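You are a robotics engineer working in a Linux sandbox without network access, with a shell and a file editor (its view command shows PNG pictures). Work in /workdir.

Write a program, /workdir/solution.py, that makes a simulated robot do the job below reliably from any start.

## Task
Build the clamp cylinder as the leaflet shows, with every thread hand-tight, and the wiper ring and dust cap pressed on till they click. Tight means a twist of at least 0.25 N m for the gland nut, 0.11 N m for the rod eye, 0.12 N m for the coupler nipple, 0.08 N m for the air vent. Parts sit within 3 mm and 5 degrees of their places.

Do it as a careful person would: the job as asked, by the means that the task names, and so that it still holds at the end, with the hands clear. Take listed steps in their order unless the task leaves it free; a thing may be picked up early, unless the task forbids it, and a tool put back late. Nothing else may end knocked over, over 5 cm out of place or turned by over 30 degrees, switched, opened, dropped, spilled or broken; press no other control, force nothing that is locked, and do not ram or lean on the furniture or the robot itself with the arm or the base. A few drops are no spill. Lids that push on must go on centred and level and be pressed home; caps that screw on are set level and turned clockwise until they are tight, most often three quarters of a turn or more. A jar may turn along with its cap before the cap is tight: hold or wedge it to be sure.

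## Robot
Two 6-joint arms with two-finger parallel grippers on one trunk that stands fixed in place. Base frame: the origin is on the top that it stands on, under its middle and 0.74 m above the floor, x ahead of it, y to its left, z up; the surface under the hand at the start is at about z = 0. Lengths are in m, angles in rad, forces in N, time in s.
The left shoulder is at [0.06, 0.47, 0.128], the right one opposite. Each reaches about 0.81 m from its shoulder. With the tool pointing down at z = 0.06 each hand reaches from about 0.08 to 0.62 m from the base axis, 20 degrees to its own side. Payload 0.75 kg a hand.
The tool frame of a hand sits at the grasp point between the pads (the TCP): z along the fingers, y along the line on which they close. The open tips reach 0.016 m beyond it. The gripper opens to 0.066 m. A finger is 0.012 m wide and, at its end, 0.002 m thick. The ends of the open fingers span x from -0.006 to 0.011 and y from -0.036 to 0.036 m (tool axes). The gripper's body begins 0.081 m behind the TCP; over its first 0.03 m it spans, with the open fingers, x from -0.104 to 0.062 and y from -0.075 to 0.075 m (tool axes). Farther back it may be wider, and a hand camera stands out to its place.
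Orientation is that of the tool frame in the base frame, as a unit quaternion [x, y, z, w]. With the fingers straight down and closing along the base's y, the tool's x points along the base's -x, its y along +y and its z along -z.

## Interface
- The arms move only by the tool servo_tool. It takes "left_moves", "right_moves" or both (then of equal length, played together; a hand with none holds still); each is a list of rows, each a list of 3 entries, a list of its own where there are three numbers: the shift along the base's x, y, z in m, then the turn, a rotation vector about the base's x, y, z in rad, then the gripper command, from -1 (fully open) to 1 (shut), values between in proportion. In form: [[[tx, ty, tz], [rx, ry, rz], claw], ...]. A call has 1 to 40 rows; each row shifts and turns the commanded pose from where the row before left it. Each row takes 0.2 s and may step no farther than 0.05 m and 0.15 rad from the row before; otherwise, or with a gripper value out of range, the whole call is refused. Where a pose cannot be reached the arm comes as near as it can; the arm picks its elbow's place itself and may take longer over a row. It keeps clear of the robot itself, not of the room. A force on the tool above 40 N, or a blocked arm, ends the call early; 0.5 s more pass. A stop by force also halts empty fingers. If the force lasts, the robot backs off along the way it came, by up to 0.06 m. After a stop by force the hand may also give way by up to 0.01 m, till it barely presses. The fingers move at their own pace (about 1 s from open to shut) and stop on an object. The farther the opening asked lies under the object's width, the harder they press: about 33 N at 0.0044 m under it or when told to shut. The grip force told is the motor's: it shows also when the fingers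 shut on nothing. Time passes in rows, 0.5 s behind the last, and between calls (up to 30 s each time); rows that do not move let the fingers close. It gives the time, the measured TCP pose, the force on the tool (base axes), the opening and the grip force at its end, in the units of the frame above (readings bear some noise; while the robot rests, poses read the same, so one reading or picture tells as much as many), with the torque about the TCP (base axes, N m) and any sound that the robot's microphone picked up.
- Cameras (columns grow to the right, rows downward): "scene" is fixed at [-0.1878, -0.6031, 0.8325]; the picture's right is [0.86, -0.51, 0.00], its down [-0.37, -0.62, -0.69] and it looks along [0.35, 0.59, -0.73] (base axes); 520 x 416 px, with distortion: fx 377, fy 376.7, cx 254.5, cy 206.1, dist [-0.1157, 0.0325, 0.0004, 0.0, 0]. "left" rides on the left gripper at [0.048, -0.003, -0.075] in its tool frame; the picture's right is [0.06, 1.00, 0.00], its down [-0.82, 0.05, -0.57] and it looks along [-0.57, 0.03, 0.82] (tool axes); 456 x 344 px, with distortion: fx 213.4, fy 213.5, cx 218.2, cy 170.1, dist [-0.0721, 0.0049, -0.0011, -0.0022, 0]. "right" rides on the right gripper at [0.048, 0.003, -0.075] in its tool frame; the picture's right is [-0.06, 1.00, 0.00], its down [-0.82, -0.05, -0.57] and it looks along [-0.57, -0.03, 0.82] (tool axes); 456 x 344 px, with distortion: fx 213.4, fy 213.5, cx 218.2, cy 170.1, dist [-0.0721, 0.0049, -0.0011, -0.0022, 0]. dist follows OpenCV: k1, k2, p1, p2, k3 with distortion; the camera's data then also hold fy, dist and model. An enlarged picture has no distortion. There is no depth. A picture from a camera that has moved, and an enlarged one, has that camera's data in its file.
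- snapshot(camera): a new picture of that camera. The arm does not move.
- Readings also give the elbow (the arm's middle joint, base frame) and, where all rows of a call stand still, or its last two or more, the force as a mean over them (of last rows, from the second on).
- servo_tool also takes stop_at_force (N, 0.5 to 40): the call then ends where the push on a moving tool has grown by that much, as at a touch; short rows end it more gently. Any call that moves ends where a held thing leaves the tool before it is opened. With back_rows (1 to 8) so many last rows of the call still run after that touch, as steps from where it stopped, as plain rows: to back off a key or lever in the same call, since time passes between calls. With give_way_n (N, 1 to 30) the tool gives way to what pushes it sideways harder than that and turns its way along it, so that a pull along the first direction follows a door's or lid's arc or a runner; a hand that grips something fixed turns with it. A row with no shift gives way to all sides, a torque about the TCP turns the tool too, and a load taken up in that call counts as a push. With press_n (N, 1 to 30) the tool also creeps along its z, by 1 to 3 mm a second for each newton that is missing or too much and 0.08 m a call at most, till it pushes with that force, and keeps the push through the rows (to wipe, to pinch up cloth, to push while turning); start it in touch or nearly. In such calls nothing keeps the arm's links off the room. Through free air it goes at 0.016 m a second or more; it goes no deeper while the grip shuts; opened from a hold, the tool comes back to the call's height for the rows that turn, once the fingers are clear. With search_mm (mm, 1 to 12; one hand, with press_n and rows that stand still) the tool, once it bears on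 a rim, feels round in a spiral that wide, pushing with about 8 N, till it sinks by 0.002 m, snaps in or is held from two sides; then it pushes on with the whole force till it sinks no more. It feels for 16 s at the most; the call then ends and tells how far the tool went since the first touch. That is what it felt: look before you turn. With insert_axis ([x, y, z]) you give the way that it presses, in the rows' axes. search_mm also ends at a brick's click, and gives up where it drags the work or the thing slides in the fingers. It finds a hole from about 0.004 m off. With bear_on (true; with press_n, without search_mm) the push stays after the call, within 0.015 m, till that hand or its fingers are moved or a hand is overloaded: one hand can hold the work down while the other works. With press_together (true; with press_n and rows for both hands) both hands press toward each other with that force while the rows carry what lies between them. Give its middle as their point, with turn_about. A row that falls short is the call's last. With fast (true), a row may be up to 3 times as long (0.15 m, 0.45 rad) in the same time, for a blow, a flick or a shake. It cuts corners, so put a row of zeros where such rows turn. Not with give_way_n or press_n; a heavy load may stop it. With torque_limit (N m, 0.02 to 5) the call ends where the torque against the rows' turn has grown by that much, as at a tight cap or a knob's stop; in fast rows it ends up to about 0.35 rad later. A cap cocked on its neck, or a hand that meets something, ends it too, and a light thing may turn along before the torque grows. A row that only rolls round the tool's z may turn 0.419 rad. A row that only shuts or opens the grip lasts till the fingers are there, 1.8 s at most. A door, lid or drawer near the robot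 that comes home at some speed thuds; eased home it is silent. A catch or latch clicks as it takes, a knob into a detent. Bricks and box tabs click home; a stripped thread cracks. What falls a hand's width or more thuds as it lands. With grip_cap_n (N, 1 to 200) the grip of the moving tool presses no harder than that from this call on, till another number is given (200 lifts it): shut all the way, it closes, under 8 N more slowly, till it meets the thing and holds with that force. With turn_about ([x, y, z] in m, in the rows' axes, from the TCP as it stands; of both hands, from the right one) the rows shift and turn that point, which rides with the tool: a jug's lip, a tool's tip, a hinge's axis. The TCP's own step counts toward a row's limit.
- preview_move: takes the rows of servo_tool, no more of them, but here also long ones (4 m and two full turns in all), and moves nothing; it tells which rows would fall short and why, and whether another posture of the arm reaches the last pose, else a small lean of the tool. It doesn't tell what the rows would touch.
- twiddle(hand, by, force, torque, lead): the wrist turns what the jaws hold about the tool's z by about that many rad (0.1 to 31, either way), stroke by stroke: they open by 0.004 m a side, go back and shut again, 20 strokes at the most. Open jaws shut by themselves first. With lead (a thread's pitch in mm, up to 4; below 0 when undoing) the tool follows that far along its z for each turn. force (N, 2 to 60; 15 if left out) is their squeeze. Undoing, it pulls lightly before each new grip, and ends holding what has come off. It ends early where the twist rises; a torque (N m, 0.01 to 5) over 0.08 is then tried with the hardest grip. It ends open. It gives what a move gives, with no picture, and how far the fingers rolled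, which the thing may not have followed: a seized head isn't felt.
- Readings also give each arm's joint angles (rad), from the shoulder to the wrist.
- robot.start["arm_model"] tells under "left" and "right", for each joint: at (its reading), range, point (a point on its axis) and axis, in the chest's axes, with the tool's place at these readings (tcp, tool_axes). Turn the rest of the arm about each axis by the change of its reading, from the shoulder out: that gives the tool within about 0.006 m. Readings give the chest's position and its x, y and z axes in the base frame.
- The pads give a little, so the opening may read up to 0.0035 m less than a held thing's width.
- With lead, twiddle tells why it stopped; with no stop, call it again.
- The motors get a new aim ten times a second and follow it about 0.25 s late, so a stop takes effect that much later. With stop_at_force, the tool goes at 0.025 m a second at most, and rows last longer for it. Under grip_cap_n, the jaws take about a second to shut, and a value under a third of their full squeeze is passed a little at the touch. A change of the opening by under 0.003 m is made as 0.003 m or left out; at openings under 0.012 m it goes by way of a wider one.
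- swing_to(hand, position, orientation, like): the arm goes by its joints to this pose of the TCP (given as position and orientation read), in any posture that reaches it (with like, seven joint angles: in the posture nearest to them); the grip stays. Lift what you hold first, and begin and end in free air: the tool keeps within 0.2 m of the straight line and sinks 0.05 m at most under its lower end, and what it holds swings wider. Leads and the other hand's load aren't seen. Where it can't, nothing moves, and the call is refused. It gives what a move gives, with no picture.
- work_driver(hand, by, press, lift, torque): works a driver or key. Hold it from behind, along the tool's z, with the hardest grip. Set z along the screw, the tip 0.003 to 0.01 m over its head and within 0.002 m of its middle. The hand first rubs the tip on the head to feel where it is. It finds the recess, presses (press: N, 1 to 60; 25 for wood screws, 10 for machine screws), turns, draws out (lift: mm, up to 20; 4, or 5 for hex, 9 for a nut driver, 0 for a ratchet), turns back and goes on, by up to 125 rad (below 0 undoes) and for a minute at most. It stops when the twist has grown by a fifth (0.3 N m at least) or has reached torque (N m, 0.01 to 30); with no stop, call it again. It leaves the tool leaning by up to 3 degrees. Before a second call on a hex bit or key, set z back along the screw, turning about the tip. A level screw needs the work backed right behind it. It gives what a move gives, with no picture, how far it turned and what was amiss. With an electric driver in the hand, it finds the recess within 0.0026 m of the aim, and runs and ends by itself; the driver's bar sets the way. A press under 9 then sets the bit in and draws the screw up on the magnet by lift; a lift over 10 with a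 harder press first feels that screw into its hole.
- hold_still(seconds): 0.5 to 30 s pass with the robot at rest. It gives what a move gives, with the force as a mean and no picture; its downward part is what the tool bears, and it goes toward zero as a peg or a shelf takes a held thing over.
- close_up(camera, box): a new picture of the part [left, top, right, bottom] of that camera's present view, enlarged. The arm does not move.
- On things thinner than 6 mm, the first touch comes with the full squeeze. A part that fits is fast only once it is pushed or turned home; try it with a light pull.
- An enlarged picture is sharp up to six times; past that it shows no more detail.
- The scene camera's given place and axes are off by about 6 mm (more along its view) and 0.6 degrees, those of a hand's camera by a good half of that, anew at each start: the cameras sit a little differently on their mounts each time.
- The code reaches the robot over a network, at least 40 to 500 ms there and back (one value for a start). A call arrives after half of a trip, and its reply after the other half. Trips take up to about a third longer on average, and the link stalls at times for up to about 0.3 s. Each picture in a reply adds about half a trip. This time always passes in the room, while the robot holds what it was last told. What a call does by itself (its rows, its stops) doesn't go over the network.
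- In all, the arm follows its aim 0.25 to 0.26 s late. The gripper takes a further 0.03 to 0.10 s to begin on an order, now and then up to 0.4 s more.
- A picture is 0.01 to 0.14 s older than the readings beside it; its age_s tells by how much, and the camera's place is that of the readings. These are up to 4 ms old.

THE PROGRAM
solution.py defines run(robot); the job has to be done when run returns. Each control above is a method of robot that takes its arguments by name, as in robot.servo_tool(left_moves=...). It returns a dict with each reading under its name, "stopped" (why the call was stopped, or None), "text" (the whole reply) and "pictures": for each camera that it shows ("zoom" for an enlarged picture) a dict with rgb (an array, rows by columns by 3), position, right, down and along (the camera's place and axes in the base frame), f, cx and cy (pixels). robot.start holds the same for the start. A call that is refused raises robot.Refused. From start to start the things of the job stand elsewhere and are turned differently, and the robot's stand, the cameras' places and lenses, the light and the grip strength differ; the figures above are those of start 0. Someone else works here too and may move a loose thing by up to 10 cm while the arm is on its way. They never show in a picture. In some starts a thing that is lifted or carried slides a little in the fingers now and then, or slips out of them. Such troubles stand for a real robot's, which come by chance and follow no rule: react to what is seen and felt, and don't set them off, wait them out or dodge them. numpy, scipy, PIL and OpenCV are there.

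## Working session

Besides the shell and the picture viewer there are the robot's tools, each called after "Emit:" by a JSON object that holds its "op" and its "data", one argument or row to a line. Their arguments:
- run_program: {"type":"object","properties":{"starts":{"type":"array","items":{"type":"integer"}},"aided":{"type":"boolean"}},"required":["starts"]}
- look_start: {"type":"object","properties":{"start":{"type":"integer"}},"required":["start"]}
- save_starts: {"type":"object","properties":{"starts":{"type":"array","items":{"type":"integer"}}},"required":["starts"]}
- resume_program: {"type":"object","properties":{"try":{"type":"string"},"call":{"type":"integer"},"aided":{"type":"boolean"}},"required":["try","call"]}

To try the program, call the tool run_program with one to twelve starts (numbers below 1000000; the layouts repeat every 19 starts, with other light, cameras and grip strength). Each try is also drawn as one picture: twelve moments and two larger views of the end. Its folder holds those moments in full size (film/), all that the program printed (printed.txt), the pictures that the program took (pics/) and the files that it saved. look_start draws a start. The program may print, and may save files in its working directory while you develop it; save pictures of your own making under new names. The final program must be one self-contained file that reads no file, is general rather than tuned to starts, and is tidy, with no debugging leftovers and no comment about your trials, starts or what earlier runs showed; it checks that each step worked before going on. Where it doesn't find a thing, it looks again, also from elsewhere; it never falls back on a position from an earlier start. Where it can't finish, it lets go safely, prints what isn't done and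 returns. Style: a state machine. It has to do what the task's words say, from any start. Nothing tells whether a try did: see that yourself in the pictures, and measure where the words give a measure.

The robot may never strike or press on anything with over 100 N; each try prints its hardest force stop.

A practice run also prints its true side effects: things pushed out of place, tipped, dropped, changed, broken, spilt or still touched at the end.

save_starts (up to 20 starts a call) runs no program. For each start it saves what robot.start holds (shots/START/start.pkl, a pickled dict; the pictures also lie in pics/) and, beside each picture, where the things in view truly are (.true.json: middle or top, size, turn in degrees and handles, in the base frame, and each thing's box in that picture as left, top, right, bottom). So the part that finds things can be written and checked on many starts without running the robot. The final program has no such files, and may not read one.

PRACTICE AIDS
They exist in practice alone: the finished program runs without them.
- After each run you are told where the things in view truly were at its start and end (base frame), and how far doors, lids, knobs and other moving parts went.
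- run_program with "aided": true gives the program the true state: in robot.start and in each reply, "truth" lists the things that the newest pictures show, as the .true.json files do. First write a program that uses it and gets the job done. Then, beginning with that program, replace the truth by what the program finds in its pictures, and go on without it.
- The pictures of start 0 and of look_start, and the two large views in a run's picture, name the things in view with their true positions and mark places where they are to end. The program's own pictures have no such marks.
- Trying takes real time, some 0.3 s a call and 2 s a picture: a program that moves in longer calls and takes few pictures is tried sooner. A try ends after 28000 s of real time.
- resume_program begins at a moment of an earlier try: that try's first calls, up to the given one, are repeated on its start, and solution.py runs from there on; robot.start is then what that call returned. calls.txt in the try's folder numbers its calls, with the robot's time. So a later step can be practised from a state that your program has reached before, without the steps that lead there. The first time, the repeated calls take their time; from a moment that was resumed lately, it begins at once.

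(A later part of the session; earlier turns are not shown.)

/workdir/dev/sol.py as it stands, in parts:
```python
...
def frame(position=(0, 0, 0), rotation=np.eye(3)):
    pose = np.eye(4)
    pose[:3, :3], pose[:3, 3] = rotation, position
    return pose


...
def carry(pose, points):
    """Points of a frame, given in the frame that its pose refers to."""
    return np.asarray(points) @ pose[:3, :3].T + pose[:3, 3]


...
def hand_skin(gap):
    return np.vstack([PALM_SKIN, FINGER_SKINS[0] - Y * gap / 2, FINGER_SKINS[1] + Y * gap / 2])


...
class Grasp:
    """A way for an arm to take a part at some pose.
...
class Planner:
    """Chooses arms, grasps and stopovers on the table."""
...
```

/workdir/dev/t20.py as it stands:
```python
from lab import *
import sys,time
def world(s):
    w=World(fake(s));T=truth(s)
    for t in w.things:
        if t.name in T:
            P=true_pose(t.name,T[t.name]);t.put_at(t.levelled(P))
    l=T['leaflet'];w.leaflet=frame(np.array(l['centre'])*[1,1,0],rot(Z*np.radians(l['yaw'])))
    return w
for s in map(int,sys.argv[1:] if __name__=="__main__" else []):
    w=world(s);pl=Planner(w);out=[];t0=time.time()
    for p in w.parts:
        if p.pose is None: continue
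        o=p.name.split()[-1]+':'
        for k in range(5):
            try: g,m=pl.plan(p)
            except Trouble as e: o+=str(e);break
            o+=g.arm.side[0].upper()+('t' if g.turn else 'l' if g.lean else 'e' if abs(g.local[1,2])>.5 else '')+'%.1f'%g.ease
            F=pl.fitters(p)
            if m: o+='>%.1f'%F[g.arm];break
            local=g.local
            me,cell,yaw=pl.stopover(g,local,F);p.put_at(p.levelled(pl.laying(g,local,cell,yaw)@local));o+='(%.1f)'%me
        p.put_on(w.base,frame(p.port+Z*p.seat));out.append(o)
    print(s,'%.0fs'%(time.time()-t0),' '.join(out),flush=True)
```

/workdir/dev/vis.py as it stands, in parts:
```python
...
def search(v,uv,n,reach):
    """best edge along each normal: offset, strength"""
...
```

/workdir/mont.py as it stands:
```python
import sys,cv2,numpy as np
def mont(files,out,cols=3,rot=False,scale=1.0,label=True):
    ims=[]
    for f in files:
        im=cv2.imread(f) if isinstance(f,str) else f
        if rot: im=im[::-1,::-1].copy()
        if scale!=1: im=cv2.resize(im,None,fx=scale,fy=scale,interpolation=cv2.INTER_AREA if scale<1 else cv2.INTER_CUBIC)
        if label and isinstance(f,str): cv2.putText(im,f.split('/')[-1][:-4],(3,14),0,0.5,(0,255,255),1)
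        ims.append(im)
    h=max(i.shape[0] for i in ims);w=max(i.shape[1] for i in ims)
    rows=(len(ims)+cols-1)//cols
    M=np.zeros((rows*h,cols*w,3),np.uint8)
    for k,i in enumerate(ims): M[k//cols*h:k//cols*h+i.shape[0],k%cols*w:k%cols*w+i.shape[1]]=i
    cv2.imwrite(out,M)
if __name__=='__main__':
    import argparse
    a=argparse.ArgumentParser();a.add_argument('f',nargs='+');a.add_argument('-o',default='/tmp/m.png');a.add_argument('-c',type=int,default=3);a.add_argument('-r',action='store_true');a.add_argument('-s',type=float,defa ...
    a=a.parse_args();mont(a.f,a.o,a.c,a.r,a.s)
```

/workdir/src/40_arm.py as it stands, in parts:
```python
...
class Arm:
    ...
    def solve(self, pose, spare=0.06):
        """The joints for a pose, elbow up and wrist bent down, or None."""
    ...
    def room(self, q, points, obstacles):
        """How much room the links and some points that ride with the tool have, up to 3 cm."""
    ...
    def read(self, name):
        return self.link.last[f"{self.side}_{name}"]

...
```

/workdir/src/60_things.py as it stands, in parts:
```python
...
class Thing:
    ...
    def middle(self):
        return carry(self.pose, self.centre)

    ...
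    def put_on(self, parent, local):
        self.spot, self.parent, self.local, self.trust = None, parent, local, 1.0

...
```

```bash
cd /workdir/dev; cat > t35.py <<'E'
from t20 import *
names={0:'trunk',1:'footL',2:'footR'}
for s in map(int,sys.argv[1:]):
    w=world(s);pl=Planner(w);out=[]
    for p in w.parts:
        if p.torque:
            for a in w.arms:
                obs=w.fixed+[(SHAPES['leaflet'],w.leaflet),WALLS];P=carry(w.base.pose,p.port+Z*p.seat);R=[]
                for yaw in np.arange(72)*PI/36:
                    g=Grasp(a,p,frame(P,rot(Z*yaw)),yaw);q=a.solve(g.tool)
                    if q is not None: R.append((q[5],a.room(q,hand_skin(OPEN),obs)))
                R.sort()
                if not R: continue
                def span(m):
                    best=0;st=None
                    for q5,r in R:
                        if r>m and abs(q5)<2.95: st=q5 if st is None else st;best=max(best,q5-st)
                        else: st=None
                    return best
                out.append(f'{p.name.split()[-1]}{a.side[0].upper()} {span(.006):.1f}/{span(.002):.1f}')
        p.put_on(w.base,frame(p.port+Z*p.seat))
    print(s,mm(w.base.middle[:2]),' '.join(out))
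E
python3 t35.py $(seq 0 18)
```

```text
0 [146.  85.] ventL 5.8/5.8 ventR 5.8/5.8 nippleL 3.3/3.4 nippleR 4.9/4.9 nutL 5.8/5.8 nutR 5.8/5.8 eyeL 5.8/5.8
1 [ 425. -159.] ventR 5.8/5.8 nippleR 5.8/5.8 nutR 5.8/5.8 eyeR 5.8/5.8
2 [125. -46.] ventL 5.8/5.8 ventR 5.8/5.8 nippleL 5.8/5.8 nippleR 5.8/5.8 nutL 5.8/5.8 nutR 5.8/5.8 eyeL 5.8/5.8 eyeR 5.8/5.8
3 [120.  99.] ventL 3.9/4.0 ventR 4.3/4.4 nippleL 5.8/5.8 nutL 5.8/5.8 nutR 5.8/5.8 eyeL 5.8/5.8
4 [ 48. 177.] ventL 5.8/5.8 nippleL 3.0/3.1 nippleR 5.0/5.0 nutL 5.8/5.8 eyeL 5.8/5.8
5 [ 11. 162.] ventL 0.9/1.0 ventR 1.6/1.7 nippleL 5.8/5.8 nutL 5.8/5.8 eyeL 5.8/5.8
6 [274. -76.] ventR 5.8/5.8 nippleL 5.8/5.8 nippleR 5.8/5.8 nutR 5.8/5.8 eyeR 5.8/5.8
7 [186. -61.] ventL 5.8/5.8 ventR 5.8/5.8 nippleR 5.8/5.8 nutL 5.8/5.8 nutR 5.8/5.8 eyeR 5.8/5.8
8 [ 72. 209.] ventL 5.8/5.8 nippleL 5.8/5.8 nutL 5.8/5.8 eyeL 5.8/5.8
9 [252.   4.] ventL 5.8/5.8 ventR 5.8/5.8 nippleL 5.8/5.8 nippleR 5.8/5.8 nutL 5.8/5.8 nutR 5.8/5.8 eyeL 5.8/5.8 eyeR 5.8/5.8
10 [217.   6.] ventL 5.8/5.8 ventR 5.8/5.8 nippleL 5.8/5.8 nippleR 5.8/5.8 nutL 5.8/5.8 nutR 5.8/5.8 eyeL 5.8/5.8 eyeR 5.8/5.8
11 [  85. -115.] ventR 2.6/2.7 nippleL 5.8/5.8 nippleR 5.8/5.8 nutR 5.8/5.8 eyeR 5.8/5.8
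12 [128. -14.] ventL 5.8/5.8 ventR 5.8/5.8 nippleL 5.8/5.8 nippleR 5.8/5.8 nutL 5.8/5.8 nutR 5.8/5.8 eyeL 5.8/5.8 eyeR 5.8/5.8
13 [213.  -6.] ventL 5.8/5.8 ventR 5.8/5.8 nippleL 5.8/5.8 nippleR 5.8/5.8 nutL 5.8/5.8 nutR 5.8/5.8 eyeL 5.8/5.8 eyeR 5.8/5.8
14 [272.  81.] ventL 5.8/5.8 nippleL 5.8/5.8 nutL 5.8/5.8 eyeL 5.8/5.8
15 [255. -35.] ventL 5.8/5.8 ventR 5.8/5.8 nippleL 5.8/5.8 nippleR 5.8/5.8 nutL 5.8/5.8 nutR 5.8/5.8 eyeR 5.8/5.8
16 [204. 225.] ventL 5.8/5.8 nippleL 5.8/5.8 nutL 5.8/5.8 eyeL 5.8/5.8
17 [310. -66.] ventR 5.8/5.8 nippleL 5.8/5.8 nippleR 5.8/5.8 nutR 5.8/5.8 eyeR 5.8/5.8
18 [237. -69.] ventL 5.8/5.8 ventR 5.8/5.8 nippleR 5.8/5.8 nutL 5.8/5.8 nutR 5.8/5.8 eyeR 5.8/5.8
```

```bash
cd /workdir/runs; grep -B24 -m1 "TROUBLE check" 049_start46/dbg.txt | cut -c1-200; grep "MOUNTED" 049_start46/dbg.txt | cut -c1-120; echo; grep -B32 -m1 "TROUBLE check" 049_start50/dbg.txt | cut -c1-200;  python3 ../mont.py $(ls 049_start46/v_*mounted* | head -6) $(ls 049_start50/v_*seal* | tail -6) -c 4 -s 0.7 -o /tmp/a.png
```

```text
   112 t220 servo l 2  [243.2  30.9  28.3] F 1 0 2 Tz -0.05 roll -0.389 gap 35.7 0   
   113 t221 servo l 1  [242.7  31.1  23.7] F 0 -1 3 Tz -0.1 roll -0.38 gap 35.7 0   
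     settled True [-0.3 -0.8  4.9  4.  -0.5 -8.6] -> [-0.6 -0.6  0.4  2.9 -0.7  0. ] in 1
   114 t222 servo l 2 {'grip_cap_n': 200} [242.6  31.1  23.5] F -0 1 1 Tz 0.01 roll -0.375 gap 18.1 33   
   115 t225 servo l 8  [241.8  33.4  53.4] F -0 -1 -4 Tz 0.01 roll -0.375 gap 18.1 33   
   116 t226 servo l 4  [242.2  32.7  65.2] F -0 1 -3 Tz 0.04 roll -0.375 gap 18.1 33   
   117 HELD air vent True e [0.42, 0.41, 0.25, 0.33, 0.22, 0.16, 0.34, 0.28, 0.09, 0.14, 0.3, 0.23, 0.39, 0.11, 0.12, 0.29, 0.38] n [146, 146] [ 0.6  0.5 29.6] axis [  26.6    0.8 -999.6] change [ -0.
== insert air vent call 117 t226 [242.9  41.8  39.9] tilt 0.6
   118 t236 servo l 31  [108.4 263.6 131.5] F 1 -1 2 Tz -0.01 roll 2.897 gap 18.1 33   
   119 HELD air vent True e [0.4, 0.28, 0.19, 0.25, 0.18, 0.18, 0.29, 0.31, 0.07, 0.15, 0.17, 0.23, 0.36, 0.15, 0.13, 0.35, 0.45] n [146, 145] [ 8.3  0.9 28.3] axis [-251.5  -12.7 -967.8] change [  7.
   121 t239 servo l 3  [109.1 264.1 117.7] F 0 3 -2 Tz -0.05 roll 2.972 gap 18.1 33   
     lower to 92.0 True [-0.8 -0.7 90.3]
   122 t240 servo l 1  [109.2 262.7 118.8] F 1 4 -2 Tz -0.12 roll 2.974 gap 18.1 33   
     settled True [-0.2  1.1 -1.7 -1.2  2.4  1.2] -> [ 0.  -0.2 -0.4  2.3 -0.  -0. ] in 1
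   123 t241 servo l 2  [108.7 260.9 115.4] F 0 -1 11 Tz 0.0 roll 2.985 gap 18.1 32   
   124 t242 servo l 2  [108.  257.9 113.2] F -0 -6 12 Tz 0.12 roll 2.981 gap 17.9 33   
   125 t244 servo l 2  [108.  259.4 111.9] F -1 -7 13 Tz 0.11 roll 2.972 gap 15.9 33   
     lower to 84.0 True [ 4.   1.1 84.6]
     lower to 84.0 True [ 4.   1.1 84.6]
== let_go air vent call 125 t244 [ 98.8 265.4  84.6] tilt 1.0
   126 t245 servo l 2  [107.8 267.1 106.9] F -0 -2 2 Tz 0.06 roll 2.972 gap 32.9 0   
   127 t247 servo l 7  [108.3 269.3 140.6] F 0 -0 -3 Tz 0.02 roll 2.967 gap 32.9 0   
== check air vent call 127 t247 [ 99.7 269.5  84.6] tilt 1.0
   129 MOUNTED air vent False e [0.02, -0.03, 0.02, 0.03, 0.01, 0.05, 0.01, 0.02, -0.0, 0.05, -0.03, -0.0, 0.01, -0.02, 0.0, 0.01] n [165, 160] [-60.    0.   84.6] axis [-15.7  -6.5 999.9] change [0. 
!! TROUBLE check the air vent is not in its place
   129 MOUNTED air vent False e [0.02, -0.03, 0.02, 0.03, 0.01, 0.05, 0.01, 0.02, -0.0, 0.05, -0.03, -0.0, 0.01, -0.02, 
   192 MOUNTED air vent False e [0.01, -0.02, 0.0, -0.03, -0.04, -0.05, -0.03, -0.02, -0.04, -0.07, -0.04, -0.05, -0.04,
   254 MOUNTED air vent False e [-0.01, -0.03, -0.03, -0.03, -0.05, -0.04, -0.05, -0.05, -0.04, -0.04, -0.04, -0.03, -0.
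   317 MOUNTED air vent False e [-0.03, -0.04, -0.06, -0.01, -0.04, -0.07, -0.04, -0.04, -0.03, -0.07, -0.06, -0.01, -0.

   447 t864 servo l 1  [128.2 -10.3 201. ] F 0 -4 1 Tz 0.01 roll -1.684 gap 28.4 31   
   448 t865 servo l 1  [127.9  -8.3 200.6] F 1 -3 -0 Tz -0.04 roll -1.681 gap 28.4 31   
     settled False [ 0.9  1.  -0.5  4.   0.5  0.3] -> [-0.3 -0.3 -3.3  8.7 -1.3  1.5] in 8
   449 t866 servo l 2  [126.8  -9.2 193.6] F 2 -11 2 Tz 0.04 roll -1.681 gap 28.4 32   
     lower to 178.5 True [  1.3  -1.3 177.3]
   450 t868 servo l 2  [127.   -7.4 186.4] F 1 -9 2 Tz 0.07 roll -1.681 gap 28.4 31   
     lower to 170.0 True [ -0.3  -1.3 170.1]
   451 t868 servo l 1  [127.1  -7.3 186.3] F -1 2 -3 Tz 0.05 roll -1.681 gap 28.4 31   
   452 t870 servo l 1  [128.5  -7.6 192.6] F -2 8 -3 Tz 0.01 roll -1.681 gap 28.4 31   
   453 t870 servo l 1  [128.5  -9.1 188.4] F 0 0 2 Tz 0.01 roll -1.681 gap 28.4 31   
   454 t872 servo l 1  [128.5  -7.7 182.8] F 0 -7 3 Tz -0.02 roll -1.681 gap 28.4 31   
   455 t873 servo l 1  [128.2  -7.9 187. ] F -1 3 -2 Tz 0.03 roll -1.681 gap 28.4 31   
     settled True [-1.2  0.5  0.1 -2.3  0.2 -1.9] -> [-0.   0.1  0.7  0.7  2.6  1.5] in 5
   456 t874 servo l 3  [127.3  -8.9 180.8] F 0 -7 7 Tz -0.05 roll -1.681 gap 28.4 31   
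   457 t875 servo l 1  [127.3  -8.5 180.8] F 0 -1 5 Tz -0.03 roll -1.681 gap 28.4 31   
   458 t876 servo l 1  [126.8  -8.5 180. ] F -1 -2 9 Tz -0.06 roll -1.681 gap 28.4 30   
     lower to 161.0 False [  0.9  -1.2 163.7]
   459 t878 servo l 4  [127.6  -9.1 175.8] F -2 3 16 Tz 0.04 roll -1.676 gap 28.3 31   
   460 t879 servo l 4  [127.1  -9.1 168.4] F -2 -1 21 Tz 0.11 roll -1.676 gap 28.3 31   
   461 t881 servo l 4  [129.1  -8.2 145.6] F -1 -4 12 Tz 0.06 roll -1.679 gap 22.9 31   
   462 t882 servo l 2  [129.9  -7.8 134.9] F 1 -5 11 Tz 0.05 roll -1.676 gap 17.6 31   
     lower to 122.0 True [ -0.1   1.8 118.6]
== fasten rod seal call 462 t882 [135.7  -6.1 118.6] tilt 0.5
== press rod seal call 462 t882 [135.7  -6.1 118.6] tilt 0.5
   463 t884 servo l 6 {'press_n': 10} [129.9  -7.8 134.9] F 1 -6 12 Tz 0.03 roll -1.676 gap 17.6 31   
   464 t886 servo l 8 {'stop_at_force': 1} [129.8  -7.8 134.9] F -1 3 -0 Tz 0.01 roll -1.676 gap 17.6 31 stopped in row 5 (left hand): the force on the tool changed by as much as was asked; the comman
== let_go rod seal call 464 t886 [135.7  -6.1 118.6] tilt 0.5
   465 t887 servo l 2  [129.8  -7.5 134.9] F -0 4 -1 Tz 0.01 roll -1.676 gap 37.6 0   
   466 t889 servo l 7  [129.4  -7.8 165.5] F -1 -2 -3 Tz 0.03 roll -1.676 gap 37.6 0   
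== check rod seal call 466 t889 [134.   -6.  118.6] tilt 0.5
   zoom 467 cylinder body q1.07 e0.76 n438 [132.2 -17.4  56.3] [ 0.   0.1 -0.2  2.  -5.1  0.8]
   468 MOUNTED rod seal False e [0.19, 0.19, -0.01] n [100, 102] [  0.    0.  118.6] axis [   8.3    0.2 1000. ] change [0. 0. 0. 0. 0. 0.]
!! TROUBLE check the rod seal is not in its place
```

View /tmp/a.png

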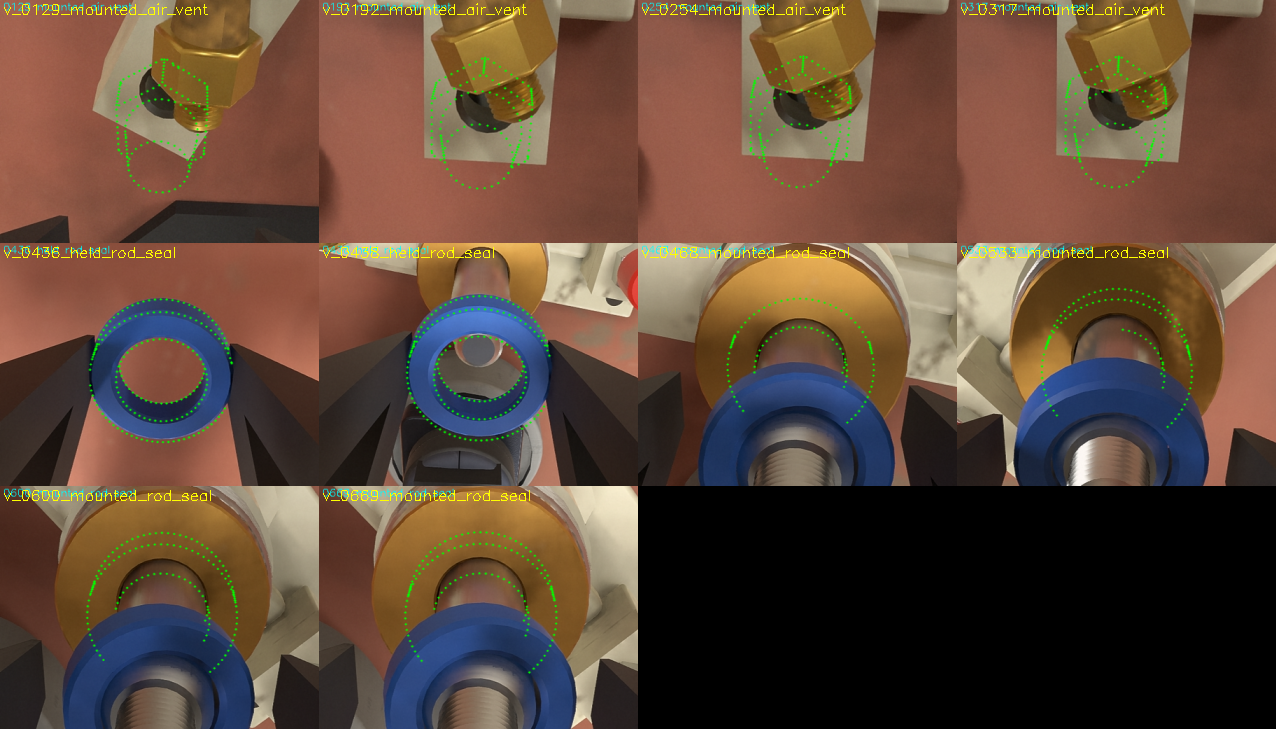

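```bash
cd /workdir/runs; python3 - <<'E'
import re,glob
for f in sorted(glob.glob('04[69]_*/dbg.txt')):
    L=open(f).read().split('\n');on=False;o=[]
    for l in L:
        if l.startswith('== '): on='rod seal' in l and l.split()[1] in('insert','press','check','fasten','regrip')
        if on:
            m=re.search(r'servo \w +\d+ (\{.*\})? ?\[\s*\S+\s+\S+\s+([\d.]+)\s*\] F (\S+) (\S+) (\S+) .*gap (\S+)',l)
            if m and float(m[2])<188: o.append(f"{'P' if m[1] and 'press' in m[1] else ''}{float(m[2]):.0f}:{m[5]}"+(f'(g{m[6]})' if float(m[6])<27.5 else ''))
            m=re.search(r'MOUNTED.*n \[.*?\] \[(.*?)\]',l)
            if m:o.append('M'+m[1].split()[-1])
    if o: print(f[:11],' '.join(o[:26]))
E
grep -B12 -A1 "112 t220" 049_start46/dbg.txt | cut -c1-170; python3 ../mont.py $(ls 049_start46/v_*vent* | grep -v mounted | tail -4) -c 4 -s 0.7 -o /tmp/a.png
```

```text
046_start0/ 186:5 185:8 185:8 184:10 172:10 157:12 145:10 P142:11 142:1 M120.9
046_start1/ 184:5 184:6 184:8 180:17 169:18 152:15 144:17 142:17 P142:12 142:1 M123.3 161:1 151:2 148:2 146:3 146:0 P145:14 P145:16 145:4 M122.4
046_start10 187:2 183:4 182:7 181:3 182:-3 175:11 162:11 150:11 140:11 P137:10 137:2 M119.6
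046_start3/ 187:2 187:3 187:1 181:15 167:16 152:16 144:15 P144:12 144:2 M123.2 161:1 148:2 145:2 142:-1 142:-1 142:-1 P142:12 P142:16 141:-0 M122.7 158:2 149:2 144:2 140:-1 141:-2 141:-0
046_start9/ 186:4 182:6 182:3 182:1 P172:16 172:2 172:12 164:14 149:14 142:15 137:16 P137:12 136:1 M120.6
049_start38 185:7 185:7 184:4 174:9 160:9 146:9 144:9 P140:12 140:4 M119.4
049_start39 184:7 182:11 174:14 165:14 150:16 142:15 P142:12 142:1 M122.9 161:2 151:2 147:2 145:2 144:-1 P144:13 P142:16 142:-0 M120.4
049_start40 187:2 184:7 183:8 182:6 182:5 182:8 175:19 161:18 146:18 141:17 P141:12 141:2 M122.9 160:0 148:2 144:2 141:3 140:2 P140:12 P140:17 140:-3 M122.7 161:1 148:2 141:2 141:2
049_start44 186:2 180:6 179:8 179:3 179:6 171:15 156:15 142:14 135:14 P135:11 135:1 M120.3
049_start45 185:8 182:11 171:12 160:13 145:12 142:12 P142:12 142:0 M122.3
049_start50 186:2 186:-3 183:3 187:-2 181:7 181:5 180:9 176:16 168:21 146:12(g22.9) 135:11(g17.6) P135:12(g17.6) 135:-0(g17.6) M118.6 172:1 M122. 175:2 M122. 177:1 M122.
   103 t203 servo l 1  [239.6  51.   10.2] F 0 -2 2 Tz -0.03 roll 1.143 gap 15.9 33   
   104 t204 servo l 1  [239.9  50.8   8.2] F 1 -0 2 Tz -0.03 roll 1.136 gap 15.9 33   
   105 t205 servo l 1  [240.   50.6   7.8] F -0 0 4 Tz -0.01 roll 1.131 gap 15.9 33   
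   106 t206 servo l 2  [239.5  51.3   6.8] F 0 0 2 Tz -0.05 roll 1.131 gap 35.7 0   
   107 t208 servo l 7  [241.7  50.2  41.8] F 2 -2 -4 Tz -0.09 roll 1.237 gap 35.7 0   
   zoom 108 air vent q0.82 e0.38 n174 [244.8  40.5  15.1] [-0.2 -0.   0.1 -1.  -1.4 29.2]
== choose air vent call 108 t208 [244.8  40.5   0. ] tilt 0.0
   plan left yaw 4.74 lean 0 turn 0.0 ease 0.95 gap 37.0 mounts True cpu 0.5
== pick air vent call 108 t208 [244.8  40.5   0. ] tilt 0.0
   109 t216 servo l 29  [248.2  34.5  70.2] F 0 -0 1 Tz 0.06 roll -0.401 gap 35.7 0   
   zoom 110 air vent q0.80 e0.33 n155 [245.   40.5  15. ] [ 0.2 -0.  -0.  -0.2 -2.6 51.6]
   111 t219 servo l 5  [243.8  30.5  38.4] F 1 -0 3 Tz -0.08 roll -0.393 gap 35.7 0   
   112 t220 servo l 2  [243.2  30.9  28.3] F 1 0 2 Tz -0.05 roll -0.389 gap 35.7 0   
   113 t221 servo l 1  [242.7  31.1  23.7] F 0 -1 3 Tz -0.1 roll -0.38 gap 35.7 0   
```

View /tmp/a.png

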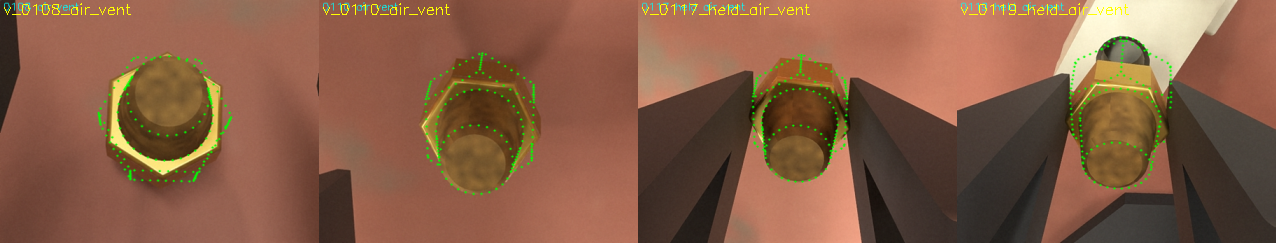

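```bash
cd /workdir/runs; awk '/TROUBLE insert stopped/{f=1} f' 049_start45/dbg.txt | awk '/== choose guide bush/{exit} 1' | grep -v "servo . [1-4][0-9] \|settled True\|^  *[0-9]* picture\|== recover" | grep "==\|TROUBLE\|spring\|plan\|stopped\|grip_cap" | cut -c1-150 | head -70; python3 ../mont.py $(ls 049_start45/v_*spring* | tail -n +3 | head -15) -c 5 -s 0.55 -o /tmp/a.png
```

```text
!! TROUBLE insert stopped in row 9 (right hand): the held thing left the tool; the commanded pose is now the measured one
== insert return spring call 655 t1237 [ 88.8 -77.9 289.5] tilt 0.3
!! TROUBLE insert the return spring is not in the fingers
== choose return spring call 658 t1242 
   zoom 661 return spring q0.82 e0.53 n209 [ 114.8 -157.4   18. ] 
   zoom 666 return spring q0.73 e0.44 n172 [ 113.2 -158.2   17.8] 
   zoom 670 return spring q0.60 e0.33 n157 [ 116.1 -158.    17.7] 
   zoom 673 return spring q0.74 e0.48 n178 [ 114.7 -158.2   18.4] 
   zoom 676 return spring q0.84 e0.58 n156 [ 115.  -155.4   18.3] 
   zoom 680 return spring q0.78 e0.49 n202 [ 116.4 -159.1   17.3] 
   zoom 683 return spring q0.80 e0.53 n161 [ 112.6 -158.4   17.8] 
   zoom 692 return spring q0.72 e0.44 n153 [ 114.1 -159.7   17.7] 
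   zoom 697 return spring q0.66 e0.33 n188 [ 115.3 -157.9   17.8] 
   zoom 700 return spring q0.72 e0.43 n196 [ 113.  -159.2   17.7] 
   zoom 718 return spring q0.64 e0.30 n103 [ 113.8 -161.6   17.7] 
   plan right yaw 1.53 lean 0.3 turn 0.0 ease -1.04 gap 66.0 mounts False cpu 33.6
== pick return spring call 720 t1385 [ 141.7 -157.6   17.7] tilt 90.0
   zoom 723 return spring q0.52 e0.24 n140 [ 115.  -156.6   17.9] [ -0.3  -0.4   0.2   0.    0.2 -13.8]
!! TROUBLE pick the return spring is not where it was
== choose return spring call 725 t1402 
   zoom 728 return spring q0.79 e0.48 n156 [ 113.4 -157.5   17.7] 
   zoom 731 return spring q0.56 e0.29 n198 [ 115.6 -160.2   17.9] 
   zoom 734 return spring q0.69 e0.38 n174 [ 114.6 -156.8   17.7] 
   zoom 738 return spring q0.74 e0.40 n82 [ 117.5 -157.7   17.4] 
   zoom 741 return spring q0.63 e0.35 n173 [ 116.1 -158.9   17.3] 
   zoom 744 return spring q0.67 e0.33 n128 [ 115.7 -157.3   17.5] 
   zoom 748 return spring q0.79 e0.50 n202 [ 116.3 -158.8   17.3] 
   zoom 751 return spring q0.65 e0.35 n140 [ 113.4 -155.8   17.6] 
   zoom 754 return spring q0.74 e0.46 n145 [ 112.8 -159.8   17.9] 
   zoom 757 return spring q0.76 e0.47 n153 [ 111.7 -159.4   17.7] 
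   zoom 762 return spring q0.72 e0.43 n204 [ 113.  -157.2   18. ] 
   zoom 765 return spring q0.75 e0.46 n204 [ 113.  -159.3   18. ] 
   zoom 768 return spring q0.79 e0.48 n162 [ 120.5 -158.1   26.4] 
   zoom 771 return spring q0.66 e0.39 n170 [ 112.3 -158.5   17.7] 
   zoom 787 return spring q0.67 e0.40 n127 [ 115.2 -160.    17.6] 
   plan right yaw 3.93 lean 0 turn 0.0 ease 0.74 gap 55.3 mounts True cpu 35.6
== pick return spring call 791 t1542 [ 120.4 -158.1    0. ] tilt 0.0
   zoom 794 return spring q0.42 e0.22 n264 [ 122.1 -151.3   25.5] [ 1.6  6.8 -1.  -0.6  5.9 -2.4]
!! TROUBLE pick the return spring is not where it was
== choose return spring call 796 t1562 
   zoom 799 return spring q0.85 e0.59 n181 [ 115.4 -158.6   17.1] 
   plan right yaw 4.68 lean 0 turn 0.0 ease -1.04 gap 66.0 mounts False cpu 4.2
== pick return spring call 799 t1565 [  89.2 -157.7   17.7] tilt 90.0
   zoom 802 return spring q0.60 e0.31 n176 [ 117.6 -158.3   17.6] [ 1.8 -0.2 -0.1  0.   0.9 15.9]
   805 t1584 servo r 2  [ 119.  -153.6   43.1] F -1 -2 0 Tz -0.05 roll 2.955 gap 65.7 0 stopped in row 2 (right hand): the force on the tool passed it
!! TROUBLE pick stopped in row 2 (right hand): the force on the tool passed its limit at 42 N (the readings are from after the stop); the commanded po
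== choose return spring call 807 t1587 [  90.8 -157.7   17.7] tilt 90.0
   plan right yaw 7.83 lean 0 turn 0.0 ease -1.42 gap 66.0 mounts False cpu 2.2
== pick return spring call 807 t1587 [  90.8 -157.7   17.7] tilt 90.0
   zoom 809 return spring q0.50 e0.21 n143 [ 115.4 -156.5   17.7] [ -1.9   2.9   0.    0.1   2.1 -36.9]
!! TROUBLE pick the return spring is not where it was
== choose return spring call 811 t1600 
   zoom 814 return spring q0.67 e0.38 n178 [ 115.1 -155.7   17.5] 
   zoom 817 return spring q0.74 e0.45 n176 [ 113.1 -158.1   17.6] 
   zoom 820 return spring q0.58 e0.31 n195 [ 115.4 -160.3   17.6] 
   zoom 824 return spring q0.78 e0.44 n80 [ 117.4 -157.9   17.5] 
   zoom 827 return spring q0.65 e0.36 n183 [ 116.2 -158.4   17.5] 
   zoom 830 return spring q0.69 e0.35 n116 [ 116.  -157.4   17.4] 
   zoom 834 return spring q0.78 e0.51 n202 [ 116.6 -159.1   17.2] 
   zoom 837 return spring q0.59 e0.30 n141 [ 113.7 -155.7   17.8] 
   zoom 840 return spring q0.77 e0.48 n146 [ 112.5 -159.9   17.8] 
   zoom 843 return spring q0.78 e0.48 n151 [ 112.3 -159.7   17.7] 
   zoom 848 return spring q0.59 e0.30 n198 [ 114.2 -158.9   17.5] 
   zoom 851 return spring q0.75 e0.49 n196 [ 112.8 -159.    17.7] 
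   zoom 854 return spring q0.78 e0.48 n162 [ 120.5 -158.    26.5] 
   zoom 857 return spring q0.68 e0.40 n171 [ 112.2 -158.4   17.9] 
   zoom 873 return spring q0.59 e0.31 n114 [ 116.  -159.7   17.5] 
   plan right yaw 0.52 lean 0 turn 0.0 ease 0.39 gap 55.3 mounts True cpu 37.1
== pick return spring call 877 t1742 [ 120.4 -158.     0. ] tilt 0.0
   zoom 880 return spring q0.28 e0.11 n247 [ 118.4 -159.8   26.2] [-2.  -1.8 -0.3  0.9 -1.5  0.2]
```

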